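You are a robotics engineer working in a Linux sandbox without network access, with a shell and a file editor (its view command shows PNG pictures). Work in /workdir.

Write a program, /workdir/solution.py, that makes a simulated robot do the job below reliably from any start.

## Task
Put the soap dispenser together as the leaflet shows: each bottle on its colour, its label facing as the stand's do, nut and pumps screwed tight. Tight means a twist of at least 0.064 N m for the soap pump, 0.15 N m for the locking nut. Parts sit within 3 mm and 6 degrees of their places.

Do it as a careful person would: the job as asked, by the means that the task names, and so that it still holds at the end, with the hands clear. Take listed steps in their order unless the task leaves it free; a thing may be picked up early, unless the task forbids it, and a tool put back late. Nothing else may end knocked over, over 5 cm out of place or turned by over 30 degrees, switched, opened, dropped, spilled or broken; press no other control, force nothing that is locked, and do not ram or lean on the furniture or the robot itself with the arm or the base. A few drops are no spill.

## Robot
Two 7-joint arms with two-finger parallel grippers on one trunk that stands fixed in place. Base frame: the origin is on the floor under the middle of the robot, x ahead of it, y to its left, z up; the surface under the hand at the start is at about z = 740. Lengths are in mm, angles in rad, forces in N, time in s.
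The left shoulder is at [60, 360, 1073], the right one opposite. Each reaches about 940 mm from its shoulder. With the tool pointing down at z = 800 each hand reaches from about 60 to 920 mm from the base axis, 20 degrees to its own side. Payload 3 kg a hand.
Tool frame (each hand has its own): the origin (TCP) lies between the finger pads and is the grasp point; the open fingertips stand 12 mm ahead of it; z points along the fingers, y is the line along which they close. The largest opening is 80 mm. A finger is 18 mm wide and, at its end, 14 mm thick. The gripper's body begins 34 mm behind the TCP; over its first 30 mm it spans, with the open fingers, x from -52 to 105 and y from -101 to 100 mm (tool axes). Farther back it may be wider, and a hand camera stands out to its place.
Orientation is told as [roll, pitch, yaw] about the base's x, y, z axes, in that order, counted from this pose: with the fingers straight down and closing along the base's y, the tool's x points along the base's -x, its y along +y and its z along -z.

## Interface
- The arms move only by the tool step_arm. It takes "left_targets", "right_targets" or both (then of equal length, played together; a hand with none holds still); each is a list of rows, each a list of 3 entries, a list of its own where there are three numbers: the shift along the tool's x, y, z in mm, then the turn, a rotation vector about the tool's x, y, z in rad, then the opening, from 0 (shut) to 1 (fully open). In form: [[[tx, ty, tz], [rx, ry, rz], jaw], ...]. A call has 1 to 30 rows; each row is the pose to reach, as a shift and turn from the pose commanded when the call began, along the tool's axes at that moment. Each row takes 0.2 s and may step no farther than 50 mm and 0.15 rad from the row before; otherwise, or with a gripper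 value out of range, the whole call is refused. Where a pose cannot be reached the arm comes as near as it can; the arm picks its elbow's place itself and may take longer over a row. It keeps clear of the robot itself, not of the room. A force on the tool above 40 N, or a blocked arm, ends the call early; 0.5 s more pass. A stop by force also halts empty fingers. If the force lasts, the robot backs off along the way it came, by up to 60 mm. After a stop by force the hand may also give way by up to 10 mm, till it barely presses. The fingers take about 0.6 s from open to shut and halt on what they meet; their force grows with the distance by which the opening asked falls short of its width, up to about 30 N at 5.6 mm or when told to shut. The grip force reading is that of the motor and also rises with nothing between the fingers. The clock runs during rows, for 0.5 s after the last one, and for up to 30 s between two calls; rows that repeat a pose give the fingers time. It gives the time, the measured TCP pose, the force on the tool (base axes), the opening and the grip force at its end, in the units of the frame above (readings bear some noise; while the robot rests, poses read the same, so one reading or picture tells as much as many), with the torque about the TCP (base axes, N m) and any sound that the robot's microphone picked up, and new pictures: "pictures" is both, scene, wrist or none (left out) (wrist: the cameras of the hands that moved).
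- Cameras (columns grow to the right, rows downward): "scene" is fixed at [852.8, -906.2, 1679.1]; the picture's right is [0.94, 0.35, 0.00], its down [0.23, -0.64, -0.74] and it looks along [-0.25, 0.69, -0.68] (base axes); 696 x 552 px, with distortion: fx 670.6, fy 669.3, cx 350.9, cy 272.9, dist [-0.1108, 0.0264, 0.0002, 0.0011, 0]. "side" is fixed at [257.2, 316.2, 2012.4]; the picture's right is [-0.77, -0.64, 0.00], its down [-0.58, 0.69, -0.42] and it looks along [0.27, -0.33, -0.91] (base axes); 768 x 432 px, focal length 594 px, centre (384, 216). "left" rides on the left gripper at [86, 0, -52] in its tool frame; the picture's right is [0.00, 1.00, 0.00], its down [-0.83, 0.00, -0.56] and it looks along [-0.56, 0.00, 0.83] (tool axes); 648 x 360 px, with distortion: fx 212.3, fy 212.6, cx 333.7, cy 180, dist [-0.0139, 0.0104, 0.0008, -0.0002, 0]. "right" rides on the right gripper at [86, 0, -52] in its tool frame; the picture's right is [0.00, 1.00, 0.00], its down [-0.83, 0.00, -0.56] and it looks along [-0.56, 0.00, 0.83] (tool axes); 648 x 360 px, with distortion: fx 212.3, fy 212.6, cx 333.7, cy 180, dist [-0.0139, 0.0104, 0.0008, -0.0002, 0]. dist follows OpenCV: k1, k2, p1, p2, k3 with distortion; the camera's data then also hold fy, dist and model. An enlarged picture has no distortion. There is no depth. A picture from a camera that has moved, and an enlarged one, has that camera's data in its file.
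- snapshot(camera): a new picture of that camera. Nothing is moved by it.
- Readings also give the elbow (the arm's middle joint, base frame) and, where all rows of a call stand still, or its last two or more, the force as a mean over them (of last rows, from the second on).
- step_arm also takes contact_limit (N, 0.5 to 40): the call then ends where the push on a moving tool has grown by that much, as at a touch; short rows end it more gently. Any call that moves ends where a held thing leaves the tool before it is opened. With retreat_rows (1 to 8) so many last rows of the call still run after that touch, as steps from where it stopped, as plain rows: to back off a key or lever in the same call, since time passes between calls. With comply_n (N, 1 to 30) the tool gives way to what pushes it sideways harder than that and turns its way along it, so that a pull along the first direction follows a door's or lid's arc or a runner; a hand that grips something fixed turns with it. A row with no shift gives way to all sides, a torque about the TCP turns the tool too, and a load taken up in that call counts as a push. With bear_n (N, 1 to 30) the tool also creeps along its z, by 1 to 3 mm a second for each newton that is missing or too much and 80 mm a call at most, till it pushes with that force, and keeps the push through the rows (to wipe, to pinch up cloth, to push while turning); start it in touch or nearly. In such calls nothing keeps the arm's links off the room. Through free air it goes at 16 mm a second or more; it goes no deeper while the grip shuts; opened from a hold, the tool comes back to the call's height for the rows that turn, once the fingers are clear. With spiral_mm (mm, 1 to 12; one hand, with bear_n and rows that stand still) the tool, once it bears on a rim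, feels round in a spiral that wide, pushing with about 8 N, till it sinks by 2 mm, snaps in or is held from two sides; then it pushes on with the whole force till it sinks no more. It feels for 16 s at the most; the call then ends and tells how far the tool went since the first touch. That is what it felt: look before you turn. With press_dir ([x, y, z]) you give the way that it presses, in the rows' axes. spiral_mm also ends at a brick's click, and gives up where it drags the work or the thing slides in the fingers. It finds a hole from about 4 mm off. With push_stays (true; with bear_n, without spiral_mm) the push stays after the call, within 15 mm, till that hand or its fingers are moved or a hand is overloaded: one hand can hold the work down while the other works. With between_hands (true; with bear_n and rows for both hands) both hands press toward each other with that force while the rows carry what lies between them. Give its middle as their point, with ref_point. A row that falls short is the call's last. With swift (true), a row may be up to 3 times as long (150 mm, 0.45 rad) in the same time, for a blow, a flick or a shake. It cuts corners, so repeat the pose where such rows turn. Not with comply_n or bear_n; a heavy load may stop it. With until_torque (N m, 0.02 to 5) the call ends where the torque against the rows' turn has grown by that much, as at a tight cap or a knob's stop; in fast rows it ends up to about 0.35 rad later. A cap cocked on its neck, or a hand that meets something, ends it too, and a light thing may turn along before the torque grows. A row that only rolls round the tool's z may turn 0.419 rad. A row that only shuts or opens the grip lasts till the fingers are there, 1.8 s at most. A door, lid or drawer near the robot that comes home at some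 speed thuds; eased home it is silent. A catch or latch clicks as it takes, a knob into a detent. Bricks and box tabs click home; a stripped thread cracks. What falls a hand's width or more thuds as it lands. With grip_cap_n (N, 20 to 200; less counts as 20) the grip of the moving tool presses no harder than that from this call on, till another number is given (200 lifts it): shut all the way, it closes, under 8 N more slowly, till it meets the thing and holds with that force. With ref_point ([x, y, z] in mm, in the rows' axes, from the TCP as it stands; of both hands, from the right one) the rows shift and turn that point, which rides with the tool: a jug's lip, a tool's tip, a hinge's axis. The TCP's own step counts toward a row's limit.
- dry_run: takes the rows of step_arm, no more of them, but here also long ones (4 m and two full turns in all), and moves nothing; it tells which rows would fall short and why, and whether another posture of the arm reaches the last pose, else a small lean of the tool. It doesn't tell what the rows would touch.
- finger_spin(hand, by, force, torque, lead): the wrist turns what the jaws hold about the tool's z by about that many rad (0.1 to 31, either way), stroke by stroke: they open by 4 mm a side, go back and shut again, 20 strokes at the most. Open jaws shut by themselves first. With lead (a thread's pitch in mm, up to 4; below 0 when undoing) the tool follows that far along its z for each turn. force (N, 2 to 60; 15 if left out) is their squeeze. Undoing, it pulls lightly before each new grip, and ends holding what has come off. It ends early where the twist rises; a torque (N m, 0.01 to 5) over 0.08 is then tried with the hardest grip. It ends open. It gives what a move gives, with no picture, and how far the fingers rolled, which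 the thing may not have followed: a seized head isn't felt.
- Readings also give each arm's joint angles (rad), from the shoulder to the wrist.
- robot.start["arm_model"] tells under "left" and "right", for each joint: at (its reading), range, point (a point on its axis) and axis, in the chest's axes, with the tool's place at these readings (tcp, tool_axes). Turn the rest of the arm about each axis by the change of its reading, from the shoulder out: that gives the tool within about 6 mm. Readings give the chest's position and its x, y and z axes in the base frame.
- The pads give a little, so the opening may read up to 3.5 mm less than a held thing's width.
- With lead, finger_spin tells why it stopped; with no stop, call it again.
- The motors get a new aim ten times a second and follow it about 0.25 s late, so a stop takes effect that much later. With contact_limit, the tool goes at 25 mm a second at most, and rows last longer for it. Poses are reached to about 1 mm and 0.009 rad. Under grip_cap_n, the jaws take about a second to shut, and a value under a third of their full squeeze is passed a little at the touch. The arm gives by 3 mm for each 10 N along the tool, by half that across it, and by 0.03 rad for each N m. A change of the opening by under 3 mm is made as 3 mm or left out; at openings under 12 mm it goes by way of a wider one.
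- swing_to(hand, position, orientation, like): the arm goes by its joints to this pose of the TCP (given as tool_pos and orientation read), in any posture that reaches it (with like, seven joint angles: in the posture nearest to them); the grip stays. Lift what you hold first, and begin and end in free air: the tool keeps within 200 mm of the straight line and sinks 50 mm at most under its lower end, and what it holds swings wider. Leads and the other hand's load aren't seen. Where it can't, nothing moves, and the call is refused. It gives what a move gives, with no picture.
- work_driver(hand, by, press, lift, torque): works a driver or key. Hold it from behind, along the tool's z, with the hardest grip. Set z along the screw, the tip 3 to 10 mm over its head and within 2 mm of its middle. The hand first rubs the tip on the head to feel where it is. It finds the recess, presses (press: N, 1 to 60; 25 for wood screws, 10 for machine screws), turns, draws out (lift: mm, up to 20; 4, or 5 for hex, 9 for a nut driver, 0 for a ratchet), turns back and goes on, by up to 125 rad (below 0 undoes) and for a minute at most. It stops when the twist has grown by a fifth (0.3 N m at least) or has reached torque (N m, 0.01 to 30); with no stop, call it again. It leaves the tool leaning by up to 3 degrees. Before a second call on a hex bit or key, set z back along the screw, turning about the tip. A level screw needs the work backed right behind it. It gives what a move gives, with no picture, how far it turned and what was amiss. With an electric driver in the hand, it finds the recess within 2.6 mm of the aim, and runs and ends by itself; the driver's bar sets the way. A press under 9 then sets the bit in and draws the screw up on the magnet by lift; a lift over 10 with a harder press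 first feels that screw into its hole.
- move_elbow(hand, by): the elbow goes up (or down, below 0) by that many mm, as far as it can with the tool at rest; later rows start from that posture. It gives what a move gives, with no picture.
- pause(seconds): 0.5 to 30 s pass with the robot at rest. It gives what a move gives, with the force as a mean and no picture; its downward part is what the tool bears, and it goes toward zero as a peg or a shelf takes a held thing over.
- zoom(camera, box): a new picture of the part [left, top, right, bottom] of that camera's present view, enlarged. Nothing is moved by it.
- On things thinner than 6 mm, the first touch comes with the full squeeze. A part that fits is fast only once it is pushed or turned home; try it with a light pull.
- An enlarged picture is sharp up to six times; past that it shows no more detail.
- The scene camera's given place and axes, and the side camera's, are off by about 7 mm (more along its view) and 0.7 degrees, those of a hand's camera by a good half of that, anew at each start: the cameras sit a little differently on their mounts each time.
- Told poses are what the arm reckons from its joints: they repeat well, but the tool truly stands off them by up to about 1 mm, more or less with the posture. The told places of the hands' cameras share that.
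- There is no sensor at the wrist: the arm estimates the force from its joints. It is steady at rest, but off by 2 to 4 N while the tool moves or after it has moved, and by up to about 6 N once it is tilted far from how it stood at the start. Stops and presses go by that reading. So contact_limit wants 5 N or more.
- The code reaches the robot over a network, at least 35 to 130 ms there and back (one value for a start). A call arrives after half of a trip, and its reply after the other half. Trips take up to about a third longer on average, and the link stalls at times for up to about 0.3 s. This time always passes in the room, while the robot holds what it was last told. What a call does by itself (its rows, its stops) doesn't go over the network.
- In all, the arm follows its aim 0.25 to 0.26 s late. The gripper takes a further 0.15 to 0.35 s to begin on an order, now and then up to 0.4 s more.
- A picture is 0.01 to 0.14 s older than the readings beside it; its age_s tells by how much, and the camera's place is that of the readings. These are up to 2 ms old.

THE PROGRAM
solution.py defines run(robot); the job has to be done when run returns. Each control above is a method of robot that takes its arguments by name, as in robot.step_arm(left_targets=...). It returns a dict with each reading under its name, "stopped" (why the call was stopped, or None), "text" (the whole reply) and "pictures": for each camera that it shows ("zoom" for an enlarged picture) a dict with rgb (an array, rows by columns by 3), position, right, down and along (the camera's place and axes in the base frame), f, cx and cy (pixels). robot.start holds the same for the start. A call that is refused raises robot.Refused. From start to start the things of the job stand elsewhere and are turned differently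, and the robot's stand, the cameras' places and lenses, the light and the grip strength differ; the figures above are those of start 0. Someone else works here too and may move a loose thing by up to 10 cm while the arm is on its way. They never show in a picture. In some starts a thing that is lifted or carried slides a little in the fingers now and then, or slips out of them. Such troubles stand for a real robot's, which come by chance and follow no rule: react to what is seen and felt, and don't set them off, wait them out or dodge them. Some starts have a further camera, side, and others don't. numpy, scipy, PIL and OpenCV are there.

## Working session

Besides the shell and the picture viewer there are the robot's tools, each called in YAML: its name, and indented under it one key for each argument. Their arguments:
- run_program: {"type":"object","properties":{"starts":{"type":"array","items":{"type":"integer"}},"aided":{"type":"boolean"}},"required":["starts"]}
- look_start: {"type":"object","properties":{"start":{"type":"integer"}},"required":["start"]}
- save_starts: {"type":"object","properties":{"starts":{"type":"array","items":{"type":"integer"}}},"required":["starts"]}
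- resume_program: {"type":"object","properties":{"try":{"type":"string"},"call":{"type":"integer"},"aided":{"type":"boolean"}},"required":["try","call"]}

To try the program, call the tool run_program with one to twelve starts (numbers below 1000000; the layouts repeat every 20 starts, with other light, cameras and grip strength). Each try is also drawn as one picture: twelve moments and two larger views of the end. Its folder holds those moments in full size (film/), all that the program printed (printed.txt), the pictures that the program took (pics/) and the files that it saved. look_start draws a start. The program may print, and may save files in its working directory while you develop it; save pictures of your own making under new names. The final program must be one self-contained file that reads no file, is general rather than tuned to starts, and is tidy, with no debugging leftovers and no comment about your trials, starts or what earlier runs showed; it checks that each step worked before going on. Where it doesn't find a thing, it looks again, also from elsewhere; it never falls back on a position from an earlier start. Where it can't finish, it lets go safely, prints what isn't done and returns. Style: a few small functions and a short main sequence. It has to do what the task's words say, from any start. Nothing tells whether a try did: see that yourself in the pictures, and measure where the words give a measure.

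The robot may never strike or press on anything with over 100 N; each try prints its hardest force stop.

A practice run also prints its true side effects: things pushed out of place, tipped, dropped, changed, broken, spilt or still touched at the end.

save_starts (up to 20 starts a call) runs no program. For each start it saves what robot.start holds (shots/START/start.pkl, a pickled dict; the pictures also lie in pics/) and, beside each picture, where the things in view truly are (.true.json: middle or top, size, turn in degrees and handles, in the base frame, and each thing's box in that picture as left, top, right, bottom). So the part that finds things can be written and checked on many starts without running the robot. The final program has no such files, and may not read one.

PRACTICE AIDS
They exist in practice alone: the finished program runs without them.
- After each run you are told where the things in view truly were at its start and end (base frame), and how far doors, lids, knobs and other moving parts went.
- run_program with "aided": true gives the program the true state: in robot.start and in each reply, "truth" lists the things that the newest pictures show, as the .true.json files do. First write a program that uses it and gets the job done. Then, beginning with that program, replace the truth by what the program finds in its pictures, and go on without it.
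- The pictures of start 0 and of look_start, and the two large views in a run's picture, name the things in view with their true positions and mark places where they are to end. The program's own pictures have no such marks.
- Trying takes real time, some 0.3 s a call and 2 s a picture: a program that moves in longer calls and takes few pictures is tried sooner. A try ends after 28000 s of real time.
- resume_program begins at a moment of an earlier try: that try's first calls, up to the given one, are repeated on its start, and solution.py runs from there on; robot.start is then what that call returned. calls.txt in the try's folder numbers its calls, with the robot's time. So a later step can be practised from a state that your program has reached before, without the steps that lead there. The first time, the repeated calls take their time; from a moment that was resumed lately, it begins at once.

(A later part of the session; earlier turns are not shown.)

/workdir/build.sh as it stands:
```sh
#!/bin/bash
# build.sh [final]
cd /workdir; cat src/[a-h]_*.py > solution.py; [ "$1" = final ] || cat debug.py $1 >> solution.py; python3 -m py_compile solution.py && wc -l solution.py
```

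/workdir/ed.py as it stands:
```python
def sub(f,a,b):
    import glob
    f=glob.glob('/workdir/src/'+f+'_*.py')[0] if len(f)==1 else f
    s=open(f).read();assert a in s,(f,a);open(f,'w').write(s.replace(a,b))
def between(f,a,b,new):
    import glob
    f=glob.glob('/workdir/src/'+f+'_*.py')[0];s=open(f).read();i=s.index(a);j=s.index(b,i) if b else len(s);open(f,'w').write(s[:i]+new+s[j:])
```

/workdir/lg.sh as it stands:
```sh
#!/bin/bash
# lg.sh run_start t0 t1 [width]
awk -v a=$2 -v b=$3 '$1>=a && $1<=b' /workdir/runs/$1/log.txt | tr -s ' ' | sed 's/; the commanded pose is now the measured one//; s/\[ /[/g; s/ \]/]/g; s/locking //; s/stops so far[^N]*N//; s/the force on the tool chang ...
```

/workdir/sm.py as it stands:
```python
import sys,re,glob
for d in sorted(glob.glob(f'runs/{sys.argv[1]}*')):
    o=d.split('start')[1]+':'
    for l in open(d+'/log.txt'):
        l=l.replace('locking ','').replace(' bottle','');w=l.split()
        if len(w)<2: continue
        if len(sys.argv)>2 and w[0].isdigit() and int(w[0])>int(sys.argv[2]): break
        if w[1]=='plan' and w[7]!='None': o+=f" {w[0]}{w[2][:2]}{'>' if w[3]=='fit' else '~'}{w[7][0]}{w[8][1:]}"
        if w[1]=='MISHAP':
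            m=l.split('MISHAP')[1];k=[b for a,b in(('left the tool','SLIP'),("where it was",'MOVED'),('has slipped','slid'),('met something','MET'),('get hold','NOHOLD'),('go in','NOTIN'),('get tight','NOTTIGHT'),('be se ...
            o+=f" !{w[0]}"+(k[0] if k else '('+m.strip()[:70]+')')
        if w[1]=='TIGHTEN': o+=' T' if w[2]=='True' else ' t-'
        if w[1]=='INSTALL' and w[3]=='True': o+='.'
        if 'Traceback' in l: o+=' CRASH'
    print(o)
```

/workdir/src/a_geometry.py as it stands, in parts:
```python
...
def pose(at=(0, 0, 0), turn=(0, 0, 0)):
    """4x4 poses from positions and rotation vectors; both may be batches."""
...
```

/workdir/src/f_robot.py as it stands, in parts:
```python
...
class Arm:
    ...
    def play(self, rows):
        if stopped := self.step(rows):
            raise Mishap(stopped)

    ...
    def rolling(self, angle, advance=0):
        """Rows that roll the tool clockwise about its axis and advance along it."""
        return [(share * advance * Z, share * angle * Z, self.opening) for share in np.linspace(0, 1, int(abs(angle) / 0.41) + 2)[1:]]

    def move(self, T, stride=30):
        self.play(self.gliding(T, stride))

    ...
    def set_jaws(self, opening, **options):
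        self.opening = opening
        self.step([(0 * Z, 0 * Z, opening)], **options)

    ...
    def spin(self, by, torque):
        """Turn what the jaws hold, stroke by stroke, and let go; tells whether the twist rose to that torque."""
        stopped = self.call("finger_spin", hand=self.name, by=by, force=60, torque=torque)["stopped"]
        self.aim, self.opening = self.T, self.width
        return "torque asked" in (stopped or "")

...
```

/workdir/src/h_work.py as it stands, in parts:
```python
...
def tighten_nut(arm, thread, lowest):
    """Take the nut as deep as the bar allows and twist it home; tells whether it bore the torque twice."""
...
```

```bash
cd /workdir && for r in 018 019 020 021 025 026 027 028 031; do python3 sm.py $r 2>/dev/null | sed "s/^/$r /"; done > /tmp/all.txt; wc -l /tmp/all.txt; grep SLIP /tmp/all.txt | cut -c1-420
```

```text
54 /tmp/all.txt
019 20: 83ye>l42. 124bl~l42 156bl>l42 209bl>r22 !251NOTIN !268MOVED 286bl~r42 !313slid !317slid 342bl~r42 377bl~l42 !390MOVED 408bl~r42 450bl>r42 496bl>l22. 559gr>l42. 622ba>l52. 660nu>r24 t- T T T T 842nu>r24 !853SLIP 870nu>r24 !886SLIP 903nu>r24 !919SLIP 939nu>r24 !958slid !963SLIP 983nu>r24 !998SLIP 1018nu>r24 !1037SLIP 1052nu>r24 !1071slid !1074slid 1092nu>r24 !1108SLIP !1112SLIP
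019 22: 91nu~l24 125pu~r41 !143MOVED 159pu~r45 !199MOVED 222ye>l42 258ye>l42. 308bl~l42 345bl>l42. 387gr>l42. 434ba>l52. 466nu>r24 T 589nu>r24 !611NOTIN !622MOVED 639nu>l24 !668slid 691nu~r24 !714SLIP 728pu~r13 !751slid !756slid 791pu~r41 884nu>r24 !891MOVED 938nu~r24 !952MET !956MET
019 24: 37ye>l42. 112bl>l42. 165gr>l42. 226ba>l52. 265nu>r24 T T 431nu>r24 !442SLIP 490nu>r24 !517slid !520SLIP 568nu>r24 588nu>r24 !599SLIP 622nu>r24 !649SLIP 673nu>r24 !696SLIP 713nu~l24 !735MET 756nu~l24 !778SLIP !781SLIP
019 25: 91ye>l42 130ye>l42 174ye>l42. 213bl>l42 !230SLIP 248bl>r42 !271SLIP 296bl>l42 !315SLIP 333bl>l22 !349SLIP 368bl>l22 !387SLIP 405bl~l42 442bl>l42. 490gr>l42. 548ba>l52. 589nu>l24 T 704nu>r24 !723SLIP 740nu>r24 !758SLIP 783nu>r24 !817NOTIN !822(stopped in row 2 (right hand): the force on the tool passed its limit ) 842nu~l24 !860MET 879nu~r24 !895MET 918nu~r24 !936MET 961nu~r24 1000nu~r24 !1019MET !1091MET
019 27: 40nu~l24 103ye>l42. 138bl>l42. 182gr>l42 235gr>l22 281gr>l22 334gr>l22 385gr>l22 !429NOTIN !447MOVED 464gr>l22 !507NOTIN 542gr>l22. 592ba>l52. 626nu>l24 !640SLIP !950SLIP
019 28: 39ye>l42. 115bl>l42. 156gr>r42. 210ba>l52. 249nu>r24 !267MET 289nu>r24 t- T 426nu>r24 452nu>r24 !473NOTIN !485MOVED 503nu>r24 !521SLIP 537nu>r24 !554SLIP 574nu>r24 !595SLIP 612nu>r24 !629SLIP 648nu>r24 !664SLIP 683nu>r24 !701SLIP 721nu>r24 !738SLIP 757nu>r24 !774SLIP !778SLIP
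021 25: 97ye>l42. 140bl>l42 !156SLIP 173bl>r42 !215MOVED 237bl>r42 302bl>l22 349bl>l22 396bl>l22 !439NOTIN !457MOVED 499bl>r22 562bl>r22 627bl>r22 691bl>r22 756bl>r22 795bl>r22. 824gr>l42. 863ba>l52. 891nu>r24 T. 1017pu~r30 1047pu>r30 T. 1126pu~r41 !1147SLIP 1170pu>r30 T. 1256pu~r41 1287pu>r30 T.
025 26: 40ye>r42. 102bl~r42 135bl>r42. 168gr>l42 !189SLIP 248gr~l42 292gr>r42. 328ba>l52. 363nu>l24 CRASH
025 30: 37ye>l42. 102bl>l42 !117SLIP 143bl>l42. 177gr>l42. 211ba>r52. 265nu>l24 CRASH
025 31: 40pu~l41 107pu~r13 !133SLIP 158ye>l42. 203bl>l42 243bl>l42. 274gr>l42. 307ba>l52. 338nu>r24 CRASH
027 32: 41pu~r45 !87SLIP 155ye>l42. 194bl~r42 234bl>r42 !249SLIP 273bl~r42 315bl>r42. 353gr>l42. 391ba>r52. 427nu>r24 T. 570pu~r30 603pu>r30 !618(the right arm refused: it found no way there; nothing moved) 655pu>r30 T. 752pu~r41 783pu>r30 T. 870pu>r30 t- T.
027 36: 42nu~r24 104ye~r42 137ye>l42 !157SLIP 182ye>l42. 248bl>l42. 283gr~l42 313gr>l42. 344ba>l52. 373nu>r24 !398SLIP 423nu>r24 T. 576pu>l30 T. 674pu~r30 710pu>l30 T. 802pu>r30 T.
027 38: 37ye>l42. 105bl>r42. 142gr>l42. 179ba>l52. 207nu>l24 T. 342pu>r30 !351MOVED 369pu>r30 T. 454pu~r41 484pu>r30 t- T. 563pu~r13 !577SLIP 594pu~r13 632pu>l30 T.
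028 26: 39ye>r42 !81SLIP 107ye>l42. 167bl~l42 200bl>l42 !213SLIP 236bl~l42 274bl>l42 !286SLIP 312bl>l42. 348gr>l42. 383ba>r52. 436nu>l24 T. 583pu>r30 T. 678pu>r30 !683MOVED 699pu>r30 T. 779pu~r30 809pu>r30 T.
028 51: 42pu~l41 112pu~l13 !145MOVED 174ye>l42 !198SLIP 221ye>l42. 256bl>l42. 295gr>l42. 329ba>l52. 359nu>r24 T. 498pu~r30 529pu>r30 T. 635pu>r30 !652SLIP 670pu>l30 T. 768pu>r30 T.
028 52: 39pu~r45 99ye>l42. 134bl~r42 170bl>r42 !184SLIP 207bl~l42 242bl>r42. 284gr>l42. 321ba>r52. 354nu>r24 t- T. 595pu~r30 625pu>r30 T. 702pu~r41 734pu>r30 T. 813pu>r30 t- T.
028 53: 97ye>l42. 142bl>l42 !159SLIP 185bl>r42. 231gr>l42 !253SLIP 275gr~l42 312gr>l42. 347ba>l52. 376nu>l24 T. 517pu>r30 T. 612pu>r30 T. 692pu~r41 722pu>r30 T.
031 59: 91pu~l41 !121SLIP 145ye>r42. 204bl>l42. 244gr>l42. 279ba>l52. 309nu>r24 T. 462pu~l5 !501MOVED 526pu>r30 T. 628pu>r30 T. 713pu~r41 746pu>r30 T.
031 61: 116gr~l42 153ye>l42. 188bl~l42 220bl>l42 !239SLIP 263bl~l42 303bl>l42 !316SLIP 340bl>l42. 388gr~l42 !406SLIP 427gr~l42 465gr>l42. 498ba>l52. 527nu>l24 T. 666pu>l30 T. 746pu~r30 782pu>r30 !798(the right arm refused: it found no way there; nothing moved) 833pu>r30 T. 930pu~l41 !943MOVED 967pu~r41 1004pu>r30 T.
031 64: 38ye>l42. 103bl>l42. 136gr>l42 !150SLIP 173gr>l42 !188SLIP 210gr>l22. 243ba>r52. 276nu>r24 T. 414pu~l30 449pu>l30 T. 536pu~r41 573pu>r30 !615NOTIN 679pu>r30 T. 771pu~r41 802pu>r30 T.
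031 65: 37ye>l42. 105bl>l42. 138gr>l42 !152SLIP 174gr>l42. 220ba>l52. 247nu>r24 T. 392pu~r30 421pu>r30 T. 502pu~r41 534pu>r30 T. 614pu~r41 644pu>r30 t- T.
```

```bash
cd /workdir && python3 - <<'E'
from ed import *
between('h','def tighten_nut','def tighten_pump','''def tighten_nut(arm, thread, lowest):
    """Take the nut as deep as the bar allows and twist it home; tells whether it bore the torque twice.

    Where the pads slip first, the margin on that torque is cut down, and a last twist gives all that they can.
    """
    arm.set_jaws(thread.width + 10)
    arm.play(arm.rolling(min(0, -arm.wound)))
    centre, torque, borne = (*arm.aim[:2, 3], lowest), thread.tight, 0

    def bears(angle, twist):
        arm.move(pose(centre - arm.aim[:3, 3]) @ arm.aim)
        return arm.spin(angle, twist)

    for _ in range(6):
        if not bears(np.pi, torque):
            torque = max(0.78 * torque, 0.6 * thread.tight)
        elif (borne := borne + 1) == 2:
            break
    if torque < thread.tight:
        bears(1.2, thread.tight)
    return borne == 2


''')
E
sed -n '/^def tighten_nut/,/^def screw_home/p' src/h_work.py; ./build.sh
```

```text
def tighten_nut(arm, thread, lowest):
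    """Take the nut as deep as the bar allows and twist it home; tells whether it bore the torque twice.

    Where the pads slip first, the margin on that torque is cut down, and a last twist gives all that they can.
    """
    arm.set_jaws(thread.width + 10)
    arm.play(arm.rolling(min(0, -arm.wound)))
    centre, torque, borne = (*arm.aim[:2, 3], lowest), thread.tight, 0

    def bears(angle, twist):
        arm.move(pose(centre - arm.aim[:3, 3]) @ arm.aim)
        return arm.spin(angle, twist)

    for _ in range(6):
        if not bears(np.pi, torque):
            torque = max(0.78 * torque, 0.6 * thread.tight)
        elif (borne := borne + 1) == 2:
            break
    if torque < thread.tight:
        bears(1.2, thread.tight)
    return borne == 2


def tighten_pump(arm, thread):
    """Twist the pump by small steps till the torque rises, and let go; tells whether the torque let go of was enough."""
    readings = [arm.twist]
    while arm.twist - min(readings[-8:]) < thread.tight + 0.07 and len(readings) < 24:
        if arm.wound > WRIST + (0.3 if len(readings) > 1 else -0.7):
            arm.regrip(np.pi)
        check_hold(arm, thread)
        arm.play(arm.rolling(0.06))
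        readings.append(arm.twist)
    arm.set_jaws(thread.width + 14)
    return readings[-1] - arm.twist > thread.tight


def screw_home(arm, part, thread, lowest):
1645 solution.py
```

run_program:
  starts: [62,68,70,71,72,73,74,75,76,77,78,79]
  aided: true

```text
start 62: the program ran to its end; ended at 911 s after 554 calls; force stops 0; side effects: none; picture: runs/033_start62/film.png
truly, at the start (base frame, mm): yellow dispenser bottle middle [647.0, 180.0, 811.0], turned 117.0 degrees; blue dispenser bottle middle [776.0, 494.0, 761.0], turned 11.0 degrees; green dispenser bottle middle [837.0, 266.0, 811.0], turned 103.0 degrees; locking bar middle [631.0, -21.0, 758.0], turned -92.0 degrees; soap pump middle [748.0, -182.0, 753.0], turned -1.0 degrees; soap pump middle [750.0, -46.0, 764.0], turned 77.0 degrees; soap pump middle [819.0, -207.0, 753.0], turned -93.0 degrees; locking nut middle [827.0, 103.0, 759.0], turned -127.0 degrees; dispenser stand middle [755.0, 110.0, 813.0], turned -90.0 degrees; dispenser work board middle [725.0, 110.0, 784.0], turned -90.0 degrees
truly, at the end (base frame, mm): yellow dispenser bottle middle [755.0, 172.0, 821.0], turned -92.0 degrees; blue dispenser bottle middle [755.0, 110.0, 821.0], turned -92.0 degrees; green dispenser bottle middle [755.0, 48.0, 821.0], turned -92.0 degrees; locking bar middle [756.0, 111.0, 857.0], turned -90.0 degrees; soap pump middle [751.0, 48.0, 850.0], turned -82.0 degrees; soap pump middle [752.0, 172.0, 850.0], turned -93.0 degrees; soap pump middle [752.0, 110.0, 850.0], turned -90.0 degrees; locking nut middle [755.0, -8.0, 873.0], turned 144.0 degrees
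The dispenser is assembled.
t 910.8 calls 554 mishaps 1

start 68: the program ran to its end; ended at 961 s after 626 calls; force stops 1, the hardest at 40 N; side effects: none; picture: runs/033_start68/film.png
truly, at the start (base frame, mm): yellow dispenser bottle middle [561.0, 248.0, 811.0], turned -1.0 degrees; blue dispenser bottle middle [671.0, 241.0, 811.0], turned 94.0 degrees; green dispenser bottle middle [521.0, 180.0, 811.0], turned 112.0 degrees; locking bar middle [506.0, -82.0, 758.0], turned 116.0 degrees; soap pump middle [812.0, -142.0, 754.0], turned 57.0 degrees; soap pump middle [581.0, -328.0, 764.0], turned 110.0 degrees; soap pump middle [629.0, -238.0, 812.0], turned 11.0 degrees; locking nut middle [788.0, -283.0, 748.0], turned 49.0 degrees; dispenser work board middle [625.0, -40.0, 784.0], turned -90.0 degrees; dispenser stand middle [655.0, -40.0, 813.0], turned -90.0 degrees; soap dispenser leaflet middle [899.0, 71.0, 873.0], turned -91.0 degrees
truly, at the end (base frame, mm): yellow dispenser bottle middle [656.0, 22.0, 821.0], turned -93.0 degrees; blue dispenser bottle middle [655.0, -40.0, 821.0], turned -93.0 degrees; green dispenser bottle middle [654.0, -102.0, 821.0], turned -93.0 degrees; locking bar middle [655.0, -40.0, 857.0], turned 89.0 degrees; soap pump middle [651.0, -102.0, 850.0], turned -92.0 degrees; soap pump middle [651.0, -41.0, 850.0], turned -82.0 degrees; soap pump middle [652.0, 22.0, 850.0], turned -93.0 degrees; locking nut middle [653.0, -158.0, 873.0], turned 67.0 degrees
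truly, parts that move: iron heat dial turns from 0 (shut) to 270 (open) degrees: 0 at the start, 0 to 0 on the way, 0 at the end
The dispenser is assembled.
t 960.6 calls 626 mishaps 4

start 70: the program ran to its end; ended at 740 s after 485 calls; force stops 0; side effects: none; picture: runs/033_start70/film.png
truly, at the start (base frame, mm): yellow dispenser bottle middle [506.0, 333.0, 811.0], turned -121.0 degrees; blue dispenser bottle middle [661.0, 337.0, 811.0], turned -161.0 degrees; green dispenser bottle middle [737.0, 321.0, 811.0], turned -154.0 degrees; locking bar middle [513.0, 106.0, 758.0], turned 75.0 degrees; soap pump middle [764.0, -231.0, 756.0], turned 94.0 degrees; soap pump middle [612.0, -215.0, 764.0], turned -110.0 degrees; soap pump middle [695.0, -197.0, 764.0], turned 77.0 degrees; locking nut middle [464.0, -140.0, 754.0], turned 136.0 degrees; dispenser stand middle [655.0, 60.0, 813.0], turned -90.0 degrees; dispenser work board middle [625.0, 60.0, 784.0], turned -90.0 degrees; soap dispenser leaflet middle [895.0, 60.0, 873.0], turned -90.0 degrees
truly, at the end (base frame, mm): yellow dispenser bottle middle [655.0, 121.0, 821.0], turned -92.0 degrees; blue dispenser bottle middle [654.0, 60.0, 821.0], turned -92.0 degrees; green dispenser bottle middle [654.0, -2.0, 821.0], turned -92.0 degrees; locking bar middle [654.0, 61.0, 857.0], turned 90.0 degrees; soap pump middle [651.0, -2.0, 850.0], turned -93.0 degrees; soap pump middle [651.0, 121.0, 850.0], turned -81.0 degrees; soap pump middle [651.0, 60.0, 850.0], turned -88.0 degrees; locking nut middle [654.0, -58.0, 873.0], turned 152.0 degrees
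truly, parts that move: iron heat dial turns from 0 (shut) to 270 (open) degrees: 0 at the start, 0 to 0 on the way, 0 at the end
The dispenser is assembled.
t 739.9 calls 485 mishaps 0

start 71: the program ran to its end; ended at 791 s after 538 calls; force stops 0; side effects: none; picture: runs/033_start71/film.png
truly, at the start (base frame, mm): yellow dispenser bottle middle [592.0, 375.0, 811.0], turned -6.0 degrees; blue dispenser bottle middle [750.0, 497.0, 761.0], turned 139.0 degrees; green dispenser bottle middle [751.0, 237.0, 811.0], turned -96.0 degrees; locking bar middle [505.0, 136.0, 758.0], turned -113.0 degrees; soap pump middle [484.0, -29.0, 764.0], turned 44.0 degrees; soap pump middle [753.0, 59.0, 764.0], turned 163.0 degrees; soap pump middle [757.0, -80.0, 774.0], turned -4.0 degrees; locking nut middle [665.0, -149.0, 759.0], turned -154.0 degrees; dispenser work board middle [625.0, 110.0, 784.0], turned -90.0 degrees; dispenser stand middle [655.0, 110.0, 813.0], turned -90.0 degrees; soap dispenser leaflet middle [904.0, 45.0, 873.0], turned -90.0 degrees
truly, at the end (base frame, mm): yellow dispenser bottle middle [655.0, 172.0, 821.0], turned -91.0 degrees; blue dispenser bottle middle [655.0, 110.0, 821.0], turned -92.0 degrees; green dispenser bottle middle [656.0, 48.0, 821.0], turned -92.0 degrees; locking bar middle [656.0, 111.0, 857.0], turned -90.0 degrees; soap pump middle [651.0, 172.0, 850.0], turned -92.0 degrees; soap pump middle [652.0, 110.0, 850.0], turned -85.0 degrees; soap pump middle [652.0, 48.0, 850.0], turned -92.0 degrees; locking nut middle [656.0, -8.0, 873.0], turned 178.0 degrees
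truly, parts that move: iron heat dial turns from 0 (shut) to 270 (open) degrees: 0 at the start, 0 to 0 on the way, 0 at the end
The dispenser is assembled.
t 790.9 calls 538 mishaps 2

start 72: the program ran to its end; ended at 1214 s after 880 calls; force stops 1, the hardest at 47 N; side effects: none; picture: runs/033_start72/film.png
truly, at the start (base frame, mm): yellow dispenser bottle middle [534.0, 193.0, 811.0], turned -152.0 degrees; blue dispenser bottle middle [810.0, 17.0, 811.0], turned 99.0 degrees; green dispenser bottle middle [680.0, 235.0, 811.0], turned -169.0 degrees; locking bar middle [585.0, -40.0, 758.0], turned -90.0 degrees; soap pump middle [534.0, -292.0, 764.0], turned 173.0 degrees; soap pump middle [710.0, -228.0, 766.0], turned 104.0 degrees; soap pump middle [637.0, -317.0, 764.0], turned -118.0 degrees; locking nut middle [703.0, -303.0, 759.0], turned -149.0 degrees; dispenser work board middle [675.0, -40.0, 784.0], turned -90.0 degrees; dispenser stand middle [705.0, -40.0, 813.0], turned -90.0 degrees
truly, at the end (base frame, mm): yellow dispenser bottle middle [705.0, 22.0, 821.0], turned -92.0 degrees; blue dispenser bottle middle [705.0, -40.0, 821.0], turned -92.0 degrees; green dispenser bottle middle [704.0, -103.0, 821.0], turned -90.0 degrees; locking bar middle [704.0, -41.0, 857.0], turned -90.0 degrees; soap pump middle [701.0, 21.0, 850.0], turned -89.0 degrees; soap pump middle [673.0, -228.0, 770.0], turned 160.0 degrees; soap pump middle [701.0, -41.0, 850.0], turned -89.0 degrees; locking nut middle [705.0, -159.0, 873.0], turned -150.0 degrees
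truly, parts that move: iron heat dial turns from 0 (shut) to 270 (open) degrees: 0 at the start, 0 to 0 on the way, 0 at the end
Stopped at the pump: stopped in row 5 (right hand): the held thing left the tool; the commanded pose is now the measured one. Not fitted: pump.
t 1213.5 calls 880 mishaps 5

start 73: the program ran to its end; ended at 689 s after 461 calls; force stops 0; side effects: none; picture: runs/033_start73/film.png
truly, at the start (base frame, mm): yellow dispenser bottle middle [555.0, 425.0, 761.0], turned 65.0 degrees; blue dispenser bottle middle [521.0, 274.0, 811.0], turned 163.0 degrees; green dispenser bottle middle [753.0, 300.0, 811.0], turned 16.0 degrees; locking bar middle [535.0, 60.0, 758.0], turned -90.0 degrees; soap pump middle [874.0, -282.0, 753.0], turned -60.0 degrees; soap pump middle [459.0, 56.0, 752.0], turned -168.0 degrees; soap pump middle [515.0, -271.0, 753.0], turned 68.0 degrees; locking nut middle [459.0, -54.0, 748.0], turned -95.0 degrees; dispenser work board middle [625.0, 60.0, 784.0], turned -90.0 degrees; dispenser stand middle [655.0, 60.0, 813.0], turned -90.0 degrees; soap dispenser leaflet middle [895.0, 60.0, 873.0], turned -90.0 degrees
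truly, at the end (base frame, mm): yellow dispenser bottle middle [655.0, 122.0, 821.0], turned -92.0 degrees; blue dispenser bottle middle [655.0, 60.0, 821.0], turned -92.0 degrees; green dispenser bottle middle [655.0, -2.0, 821.0], turned -92.0 degrees; locking bar middle [656.0, 60.0, 857.0], turned -90.0 degrees; soap pump middle [651.0, 122.0, 850.0], turned -87.0 degrees; soap pump middle [651.0, -2.0, 850.0], turned -89.0 degrees; soap pump middle [651.0, 60.0, 850.0], turned -90.0 degrees; locking nut middle [655.0, -58.0, 873.0], turned -110.0 degrees
truly, parts that move: iron heat dial turns from 0 (shut) to 270 (open) degrees: 0 at the start, 0 to 0 on the way, 0 at the end
The dispenser is assembled.
t 689.0 calls 461 mishaps 0

start 74: the program ran to its end; ended at 1068 s after 732 calls; force stops 0; side effects: none; picture: runs/033_start74/film.png
truly, at the start (base frame, mm): yellow dispenser bottle middle [591.0, 304.0, 811.0], turned 89.0 degrees; blue dispenser bottle middle [555.0, 232.0, 811.0], turned -115.0 degrees; green dispenser bottle middle [765.0, 340.0, 811.0], turned 131.0 degrees; locking bar middle [561.0, 23.0, 758.0], turned 93.0 degrees; soap pump middle [754.0, -245.0, 754.0], turned 92.0 degrees; soap pump middle [642.0, -198.0, 764.0], turned 63.0 degrees; soap pump middle [735.0, -47.0, 762.0], turned 73.0 degrees; locking nut middle [481.0, -31.0, 759.0], turned 175.0 degrees; dispenser work board middle [625.0, 60.0, 784.0], turned -90.0 degrees; dispenser stand middle [655.0, 60.0, 813.0], turned -90.0 degrees; soap dispenser leaflet middle [899.0, 39.0, 873.0], turned -91.0 degrees
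truly, at the end (base frame, mm): yellow dispenser bottle middle [655.0, 122.0, 821.0], turned -92.0 degrees; blue dispenser bottle middle [655.0, 60.0, 821.0], turned -92.0 degrees; green dispenser bottle middle [655.0, -2.0, 821.0], turned -92.0 degrees; locking bar middle [655.0, 61.0, 857.0], turned 90.0 degrees; soap pump middle [651.0, 122.0, 850.0], turned -93.0 degrees; soap pump middle [651.0, 60.0, 850.0], turned -92.0 degrees; soap pump middle [651.0, -2.0, 850.0], turned -94.0 degrees; locking nut middle [655.0, -58.0, 873.0], turned 173.0 degrees
truly, parts that move: iron heat dial turns from 0 (shut) to 270 (open) degrees: 0 at the start, 0 to 0 on the way, 0 at the end
The dispenser is assembled.
t 1068.4 calls 732 mishaps 6

start 75: the program ran to its end; ended at 937 s after 629 calls; force stops 0; side effects: none; picture: runs/033_start75/film.png
truly, at the start (base frame, mm): yellow dispenser bottle middle [721.0, 252.0, 811.0], turned -37.0 degrees; blue dispenser bottle middle [750.0, 147.0, 811.0], turned -108.0 degrees; green dispenser bottle middle [658.0, 387.0, 761.0], turned 82.0 degrees; locking bar middle [550.0, 31.0, 758.0], turned 101.0 degrees; soap pump middle [664.0, -332.0, 753.0], turned 76.0 degrees; soap pump middle [782.0, -273.0, 754.0], turned -17.0 degrees; soap pump middle [585.0, -258.0, 764.0], turned 86.0 degrees; locking nut middle [462.0, -269.0, 753.0], turned -79.0 degrees; dispenser work board middle [625.0, 10.0, 784.0], turned -90.0 degrees; dispenser stand middle [655.0, 10.0, 813.0], turned -90.0 degrees; soap dispenser leaflet middle [894.0, 87.0, 873.0], turned -88.0 degrees
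truly, at the end (base frame, mm): yellow dispenser bottle middle [655.0, 72.0, 821.0], turned -92.0 degrees; blue dispenser bottle middle [655.0, 10.0, 821.0], turned -92.0 degrees; green dispenser bottle middle [655.0, -52.0, 821.0], turned -92.0 degrees; locking bar middle [655.0, 10.0, 857.0], turned 90.0 degrees; soap pump middle [652.0, 71.0, 850.0], turned -77.0 degrees; soap pump middle [651.0, 10.0, 850.0], turned -89.0 degrees; soap pump middle [651.0, -52.0, 850.0], turned -93.0 degrees; locking nut middle [655.0, -108.0, 873.0], turned -14.0 degrees
truly, parts that move: iron heat dial turns from 0 (shut) to 270 (open) degrees: 0 at the start, 0 to 0 on the way, 0 at the end
The dispenser is assembled.
t 936.6 calls 629 mishaps 4

start 76: the program ran to its end; ended at 759 s after 528 calls; force stops 0; side effects: none; picture: runs/033_start76/film.png
truly, at the start (base frame, mm): yellow dispenser bottle middle [488.0, 239.0, 761.0], turned -117.0 degrees; blue dispenser bottle middle [723.0, 257.0, 811.0], turned 68.0 degrees; green dispenser bottle middle [839.0, 282.0, 811.0], turned -171.0 degrees; locking bar middle [635.0, 10.0, 758.0], turned -90.0 degrees; soap pump middle [627.0, -268.0, 754.0], turned 13.0 degrees; soap pump middle [563.0, -127.0, 754.0], turned -103.0 degrees; soap pump middle [700.0, -323.0, 753.0], turned -115.0 degrees; locking nut middle [831.0, -110.0, 759.0], turned 17.0 degrees; dispenser stand middle [755.0, 10.0, 813.0], turned -90.0 degrees; dispenser work board middle [725.0, 10.0, 784.0], turned -90.0 degrees
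truly, at the end (base frame, mm): yellow dispenser bottle middle [755.0, 72.0, 821.0], turned -92.0 degrees; blue dispenser bottle middle [755.0, 10.0, 821.0], turned -92.0 degrees; green dispenser bottle middle [755.0, -52.0, 821.0], turned -92.0 degrees; locking bar middle [756.0, 10.0, 857.0], turned -90.0 degrees; soap pump middle [752.0, -52.0, 850.0], turned -90.0 degrees; soap pump middle [752.0, 72.0, 850.0], turned -93.0 degrees; soap pump middle [752.0, 10.0, 850.0], turned -92.0 degrees; locking nut middle [755.0, -108.0, 873.0], turned -79.0 degrees
The dispenser is assembled.
t 758.6 calls 528 mishaps 0

start 77: the program ran to its end; ended at 789 s after 525 calls; force stops 0; side effects: none; picture: runs/033_start77/film.png
truly, at the start (base frame, mm): yellow dispenser bottle middle [600.0, 237.0, 811.0], turned -75.0 degrees; blue dispenser bottle middle [514.0, 257.0, 811.0], turned -105.0 degrees; green dispenser bottle middle [732.0, -32.0, 811.0], turned 80.0 degrees; locking bar middle [566.0, 17.0, 758.0], turned 92.0 degrees; soap pump middle [524.0, -187.0, 762.0], turned -86.0 degrees; soap pump middle [748.0, -128.0, 767.0], turned 67.0 degrees; soap pump middle [692.0, -270.0, 764.0], turned -105.0 degrees; locking nut middle [479.0, -34.0, 759.0], turned -62.0 degrees; dispenser stand middle [655.0, 10.0, 813.0], turned -90.0 degrees; dispenser work board middle [625.0, 10.0, 784.0], turned -90.0 degrees
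truly, at the end (base frame, mm): yellow dispenser bottle middle [655.0, 72.0, 821.0], turned -92.0 degrees; blue dispenser bottle middle [655.0, 10.0, 821.0], turned -92.0 degrees; green dispenser bottle middle [655.0, -52.0, 821.0], turned -92.0 degrees; locking bar middle [655.0, 10.0, 857.0], turned 90.0 degrees; soap pump middle [651.0, 72.0, 850.0], turned -87.0 degrees; soap pump middle [651.0, -52.0, 850.0], turned -86.0 degrees; soap pump middle [651.0, 10.0, 850.0], turned -90.0 degrees; locking nut middle [655.0, -108.0, 873.0], turned -70.0 degrees
The dispenser is assembled.
t 788.5 calls 525 mishaps 1

start 78: the program ran to its end; ended at 757 s after 513 calls; force stops 0; side effects: none; picture: runs/033_start78/film.png
truly, at the start (base frame, mm): yellow dispenser bottle middle [609.0, 262.0, 811.0], turned 70.0 degrees; blue dispenser bottle middle [485.0, 235.0, 811.0], turned -143.0 degrees; green dispenser bottle middle [745.0, 201.0, 811.0], turned -121.0 degrees; locking bar middle [535.0, 60.0, 758.0], turned -90.0 degrees; soap pump middle [714.0, -190.0, 764.0], turned 73.0 degrees; soap pump middle [657.0, -183.0, 811.0], turned 38.0 degrees; soap pump middle [749.0, -140.0, 764.0], turned -137.0 degrees; locking nut middle [456.0, -48.0, 748.0], turned -109.0 degrees; dispenser stand middle [655.0, 60.0, 813.0], turned -90.0 degrees; dispenser work board middle [625.0, 60.0, 784.0], turned -90.0 degrees
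truly, at the end (base frame, mm): yellow dispenser bottle middle [655.0, 122.0, 821.0], turned -92.0 degrees; blue dispenser bottle middle [655.0, 60.0, 821.0], turned -92.0 degrees; green dispenser bottle middle [655.0, -2.0, 821.0], turned -92.0 degrees; locking bar middle [655.0, 60.0, 857.0], turned -90.0 degrees; soap pump middle [652.0, 60.0, 850.0], turned -93.0 degrees; soap pump middle [652.0, 122.0, 850.0], turned -89.0 degrees; soap pump middle [652.0, -2.0, 850.0], turned -91.0 degrees; locking nut middle [655.0, -58.0, 873.0], turned -141.0 degrees
truly, parts that move: iron heat dial turns from 0 (shut) to 270 (open) degrees: 0 at the start, 0 to 0 on the way, 0 at the end
The dispenser is assembled.
t 757.4 calls 513 mishaps 1

start 79: the program ran to its end; ended at 945 s after 652 calls; force stops 0; side effects: none; picture: runs/033_start79/film.png
truly, at the start (base frame, mm): yellow dispenser bottle middle [418.0, 240.0, 761.0], turned 79.0 degrees; blue dispenser bottle middle [553.0, 297.0, 811.0], turned -177.0 degrees; green dispenser bottle middle [671.0, 323.0, 811.0], turned 161.0 degrees; locking bar middle [585.0, 60.0, 758.0], turned -90.0 degrees; soap pump middle [505.0, -220.0, 755.0], turned -148.0 degrees; soap pump middle [689.0, -190.0, 765.0], turned 88.0 degrees; soap pump middle [768.0, 48.0, 764.0], turned 165.0 degrees; locking nut middle [648.0, -243.0, 752.0], turned -11.0 degrees; dispenser work board middle [675.0, 60.0, 784.0], turned -90.0 degrees; dispenser stand middle [705.0, 60.0, 813.0], turned -90.0 degrees
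truly, at the end (base frame, mm): yellow dispenser bottle middle [705.0, 122.0, 821.0], turned -92.0 degrees; blue dispenser bottle middle [705.0, 60.0, 821.0], turned -92.0 degrees; green dispenser bottle middle [705.0, -2.0, 821.0], turned -92.0 degrees; locking bar middle [705.0, 61.0, 857.0], turned -90.0 degrees; soap pump middle [702.0, 122.0, 850.0], turned -93.0 degrees; soap pump middle [701.0, -2.0, 850.0], turned -92.0 degrees; soap pump middle [702.0, 60.0, 850.0], turned -87.0 degrees; locking nut middle [705.0, -58.0, 873.0], turned 89.0 degrees
The dispenser is assembled.
t 944.6 calls 652 mishaps 3
```

```bash
cd /workdir && python3 sm.py 033
```

```text
62: 45nu~l24 116pu~r45 156ye>l42. 200bl~l42 234bl>l42. 268gr>l42. 304ba>l52. 336nu>r24 T. 521pu>l30 T. 620pu~r13 !662MOVED 686pu>l30 T. 786pu>r30 T.
68: 41ye>l42. 108bl>l42. 165gr>r42 !181SLIP 208gr>r42. 255ba>l52. 288nu>r24 306nu~r24 338nu>r24 T. 520pu>r30 t- T. 609pu~r41 640pu>r30 T. 723pu~r48 !737NOHOLD 751pu~r13 !765SLIP 783pu~r5 820pu>r30 !834SLIP 852pu>l30 T.
70: 40ye>l42. 110bl>l42. 146gr>l42. 181ba>r52. 236nu>l24 T. 388pu~r41 423pu>r30 T. 510pu~r41 541pu>r30 T. 620pu~r41 652pu>r30 T.
71: 38pu~l41 106pu~r30 150ye>l42. 188bl>l42. 223gr>l42. 256ba>l52. 284nu>r24 !296MOVED 312nu>r24 !320MOVED 338nu>r24 T. 492pu~l30 529pu>l30 T. 612pu>r30 T. 701pu>l30 T.
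72: 36pu~r45 !81slid 146ye>l42. 187bl~r42 222bl>r42. 255gr>l42. 293ba>r52. 327nu>r24 !342NOHOLD 365nu>r24 T. 508pu~r5 !521SLIP 542pu~r30 578pu>r30 T. 674pu~r41 704pu>r30 T. 807pu~r41 !824SLIP !1204SLIP
73: 97ye>l42. 143bl>l42. 180gr>l42. 214ba>l52. 243nu>l24 T. 384pu>r30 T. 481pu>r30 T. 574pu~r41 604pu>r30 T.
74: 91ba~r52 133pu~r13 167ye>l42. 206bl>l42 !220SLIP 240bl~r42 281bl>l42. 320gr>l42. 353ba>r52 !367MOVED 392ba>l52. 426nu>r24 T. 568pu~r41 597pu>l30 T. 691pu~r41 !711SLIP 730pu~l48 !751NOHOLD 776pu~r48 !798SLIP 822pu~r5 !862MOVED 884pu>l30 T. 978pu>r30 T.
75: 118ye>l42 !137SLIP 160ye~l42 197ye>l42. 230bl>l42 !243SLIP 268bl>l42 !284SLIP 304bl>l22. 336gr~l42 370gr>l42. 425ba>l52. 453nu>l24 T. 628pu>r30 T. 716pu>r30 !721MOVED 741pu>r30 T. 823pu~r41 853pu>r30 T.
76: 39nu~r24 101ye~r42 133ye>l42. 170bl>l42. 204gr~l42 233gr>l42. 262ba>l52. 292nu>r24 T. 434pu>l30 t- T. 533pu~r30 569pu>l30 t- T. 662pu>r30 T.
77: 36ba~r52 95pu~r13 127ye>l42. 161bl>r42. 196gr>r22. 230ba>r52 !238MOVED 262ba>r52. 298nu>r24 T. 486pu>l30 T. 574pu~r41 610pu>l30 t- T. 701pu>r30 T.
78: 39ye>l42. 109bl>r42. 150gr>l42. 188ba>l52. 217nu>r24 T. 358pu>r30 !362MOVED 380pu~r41 415pu>l30 t- T. 512pu~r41 547pu>r30 T. 631pu~r13 663pu>r30 T.
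79: 83pu~l41 127ye>r42. 188bl>l42 !208SLIP 229bl~r42 269bl>r42 298bl>l22. 346gr>l42. 380ba>l52 !388MOVED 406ba>l52. 438nu>r24 T. 584pu~r41 614pu>r30 T. 704pu>r30 T. 788pu~r41 !796MOVED 818pu~r41 854pu>r30 t- T.
```

```bash
cd /workdir && mkdir -p bak/src_033 && cp src/*.py bak/src_033/; ./lg.sh 033_start72 807 900 200 | grep -v "step_ 1 \| swing " | cut -c1-200; echo ...; ./lg.sh 033_start72 1150 1215 200 | grep -v "step_ 1 \| swing " | cut -c1-200; grep -h -B3 -A2 "passed its limit" runs/033_start68/log.txt runs/033_start72/log.txt | cut -c1-260
```

```text
807 refit withdraw pump v [226, 227] share 0.64 [705.3 -40.7 877.] tilt0 yaw2 d[1.9 0.3 -0.] r[0. 0. 1.7] TRUE [701.0, -41.0, 850.0] y-89 t0
807 orient [705.3 -40.7 877.] tilt0 yaw1 sure 1.00
807 screwed pump True TRUE [701.0, -41.0, 850.0] y-89 t0
807 INSTALL pump True
807 plan pump fit 24 cpu 0.1 None
807 plan pump stage 38 cpu 1.3 right w41 tilt6>0 off[-0.5 1.7 -2.3 0.7 -5.7 0.4] cost 11.6 to [545.4 -440.7 755.] tilt90 yaw90
812 refit close_in pump v [228] share 0.6 [736.1 -213. 766.9] tilt93 yaw92 d[-1.1 -1. 0.6] r[1.1 1.8 1.4] TRUE [710.0, -215.0, 766.0] y-90 t90
816 . 598 r step_ 12 [749.5 -213.4 829.9] e [0.3 0.3 -0.1] F [-0.6 0. -0.8] Tz 0.15 w 55.1 g0 j7 1.6 
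816 refit close_in pump v [228, 229] share 0.53 [736.1 -213.3 765.9] tilt93 yaw92 d[-0. -0.2 -1.] r[1.5 -0.3 0.3] TRUE [710.0, -215.0, 766.0] y-90 t90
819 . 601 r step_ 10 contact_limit [749.4 -214.6 783.8] e [0.3 -0.3 -0.3] F [-0.8 -0.8 -1.3] Tz 0.15 w 55.1 g0 j7 1.6 
822 . 603 r step_ 4 [749.1 -214.2 828.3] e [-0. 0.1 -0.8] F [-1.4 -0.5 -2.4] Tz 0.07 w 40.3 g27 j7 1.6 
824 . 604 r step_ 5 [749.7 -214.9 942.8] e [0.6 -0.6 -25.9] F [1. -0.5 -1.6] Tz 0.01 w 0.0 g20 j7 1.6  stopped in row 5 (right hand): the held thing left the tool
824 MISHAP stopped in row 5 (right hand): the held thing left the tool
827 . 607 r step_ 2 [749.5 -170.3 947.7] e [-0.2 -0.4 -0.7] F [0.5 -2.7 -1.3] Tz 0.16 w 10.0 g0 j7 1.7 
827 SEARCH pump
844 spot pump True 0.39 [698.5 -220.1 767.9] tilt99 yaw-95 cpu 1.6
844 orient [698.5 -220.1 767.9] tilt99 yaw99 sure 1.00
844 plan pump fit 24 cpu 0.1 None
844 plan pump stage 39 cpu 1.0 None
844 SEARCH pump
867 spot pump True 0.44 [698.3 -220.4 766.6] tilt97 yaw161 cpu 1.6
867 orient [698.3 -220.4 766.6] tilt97 yaw100 sure 1.00
867 INSTALL pump False
867 plan pump fit 24 cpu 0.1 None
867 plan pump stage 39 cpu 0.8 None
867 SEARCH pump
891 spot pump True 0.44 [698.3 -220. 767.] tilt98 yaw102 cpu 1.6
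891 orient [698.3 -220. 767.] tilt98 yaw100 sure 1.00
891 INSTALL pump False
891 plan pump fit 24 cpu 0.1 None
891 plan pump stage 39 cpu 0.9 None
891 SEARCH pump
...
1156 spot pump True 0.44 [698.3 -220.2 767.2] tilt97 yaw102 cpu 2.0
1156 orient [698.3 -220.2 767.2] tilt97 yaw100 sure 1.00
1156 INSTALL pump False
1156 plan pump fit 24 cpu 0.2 None
1156 plan pump stage 39 cpu 1.2 None
1156 SEARCH pump
1180 spot pump True 0.41 [698.3 -220.1 767.5] tilt98 yaw104 cpu 2.1
1180 orient [698.3 -220.1 767.5] tilt98 yaw100 sure 1.00
1180 INSTALL pump False
1180 plan pump fit 24 cpu 0.2 None
1180 plan pump stage 39 cpu 1.4 None
1180 SEARCH pump
1204 spot pump True 0.44 [698.5 -220. 766.9] tilt97 yaw102 cpu 2.2
1204 orient [698.5 -220. 766.9] tilt97 yaw100 sure 1.00
1204 INSTALL pump False
1204 MISHAP at the pump: stopped in row 5 (right hand): the held thing left the tool
447  . 312 r step_ 1 [ 655.5 -158.1  878.1] e [0.3 0.5 0.2] F [ 1.3  1.8 -0.1] Tz -0.05 w 34.4 g0 j7 -2.6
448  . 313 r step_ 1 [ 655.5 -158.1  878. ] e [0.3 0.5 0.1] F [ 1.4  1.8 -0.1] Tz -0.07 w 34.4 g0 j7 -2.6
448  . 314 r step_ 1 [ 655.5 -158.1  878. ] e [0.3 0.5 0.1] F [ 1.4  1.8 -0.1] Tz -0.07 w 34.4 g0 j7 -2.6
452  . 315 r finge 0 [ 654.3 -157.4  877. ] e [0. 0. 0.] F [-3.9 -0.2  0.6] Tz 0.03 w 23.6 g28 j7 -2.5 stops so far: 1, the hardest at 40 N stopped: the force on the tool passed its limit at 40 N (the readings are from after the stop); the commanded pose is no
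453  . 316 r step_ 1 [ 656.7 -158.6  878.9] e [ 1.5 -0.   1. ] F [ 3.7  1.5 -0.2] Tz 0.02 w 23.6 g28 j7 -2.5 stops so far: 1, the hardest at 40 N
471  . 317 r finge 0 [ 653.5 -157.1  879.2] e [0. 0. 0.] F [1.1 0.4 1. ] Tz -0.09 w 37.2 g0 j7 0.6 stops so far: 1, the hardest at 40 N fingers rolled: 3.142 strokes: 3
--
72 refit close_in pump v [53, 54] share 0.64 [ 737.  -219.5  765.8] tilt89 yaw100 d[0.  0.2 0. ] r[-0.5 -0.2  0. ] TRUE [710.0, -228.0, 766.0] y104 t90
72  . 73 r step_ 1 [ 745.5 -213.5  826.7] e [-0.7 -0.1 -0.2] F [-0.3 -1.6 -0.2] Tz 0.06 w 54.0 g0 j7 -1.0
75  . 74 r step_ 10 contact_limit [ 746.3 -213.2  782.8] e [0.1 0.2 0.9] F [-1.8 -0.8  2.2] Tz 0.15 w 54.0 g0 j7 -1.0
76  . 75 r step_ 1 [ 746.3 -213.1  783. ] e [0.1 0.3 1.1] F [-2.7  1.1  1.4] Tz 0.08 w 40.0 g27 j7 -1.0 stops so far: 1, the hardest at 47 N stopped in row 1 (right hand): the force on the tool passed its limit at 47 N (the readings are from after the stop); t
78  . 76 r step_ 3 [ 745.9 -212.8  828. ] e [-0.4  0.3  0. ] F [-0.4 -0.1 -2.3] Tz -0.04 w 0.0 g19 j7 -1.0 stops so far: 1, the hardest at 47 N
79  . 77 r step_ 5 [ 745.2 -213.1  967.2] e [-1.1 -0.  -0.7] F [ 0.2 -0.3 -1.2] Tz 0.0 w 0.0 g19 j7 -1.1 stops so far: 1, the hardest at 47 N
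```

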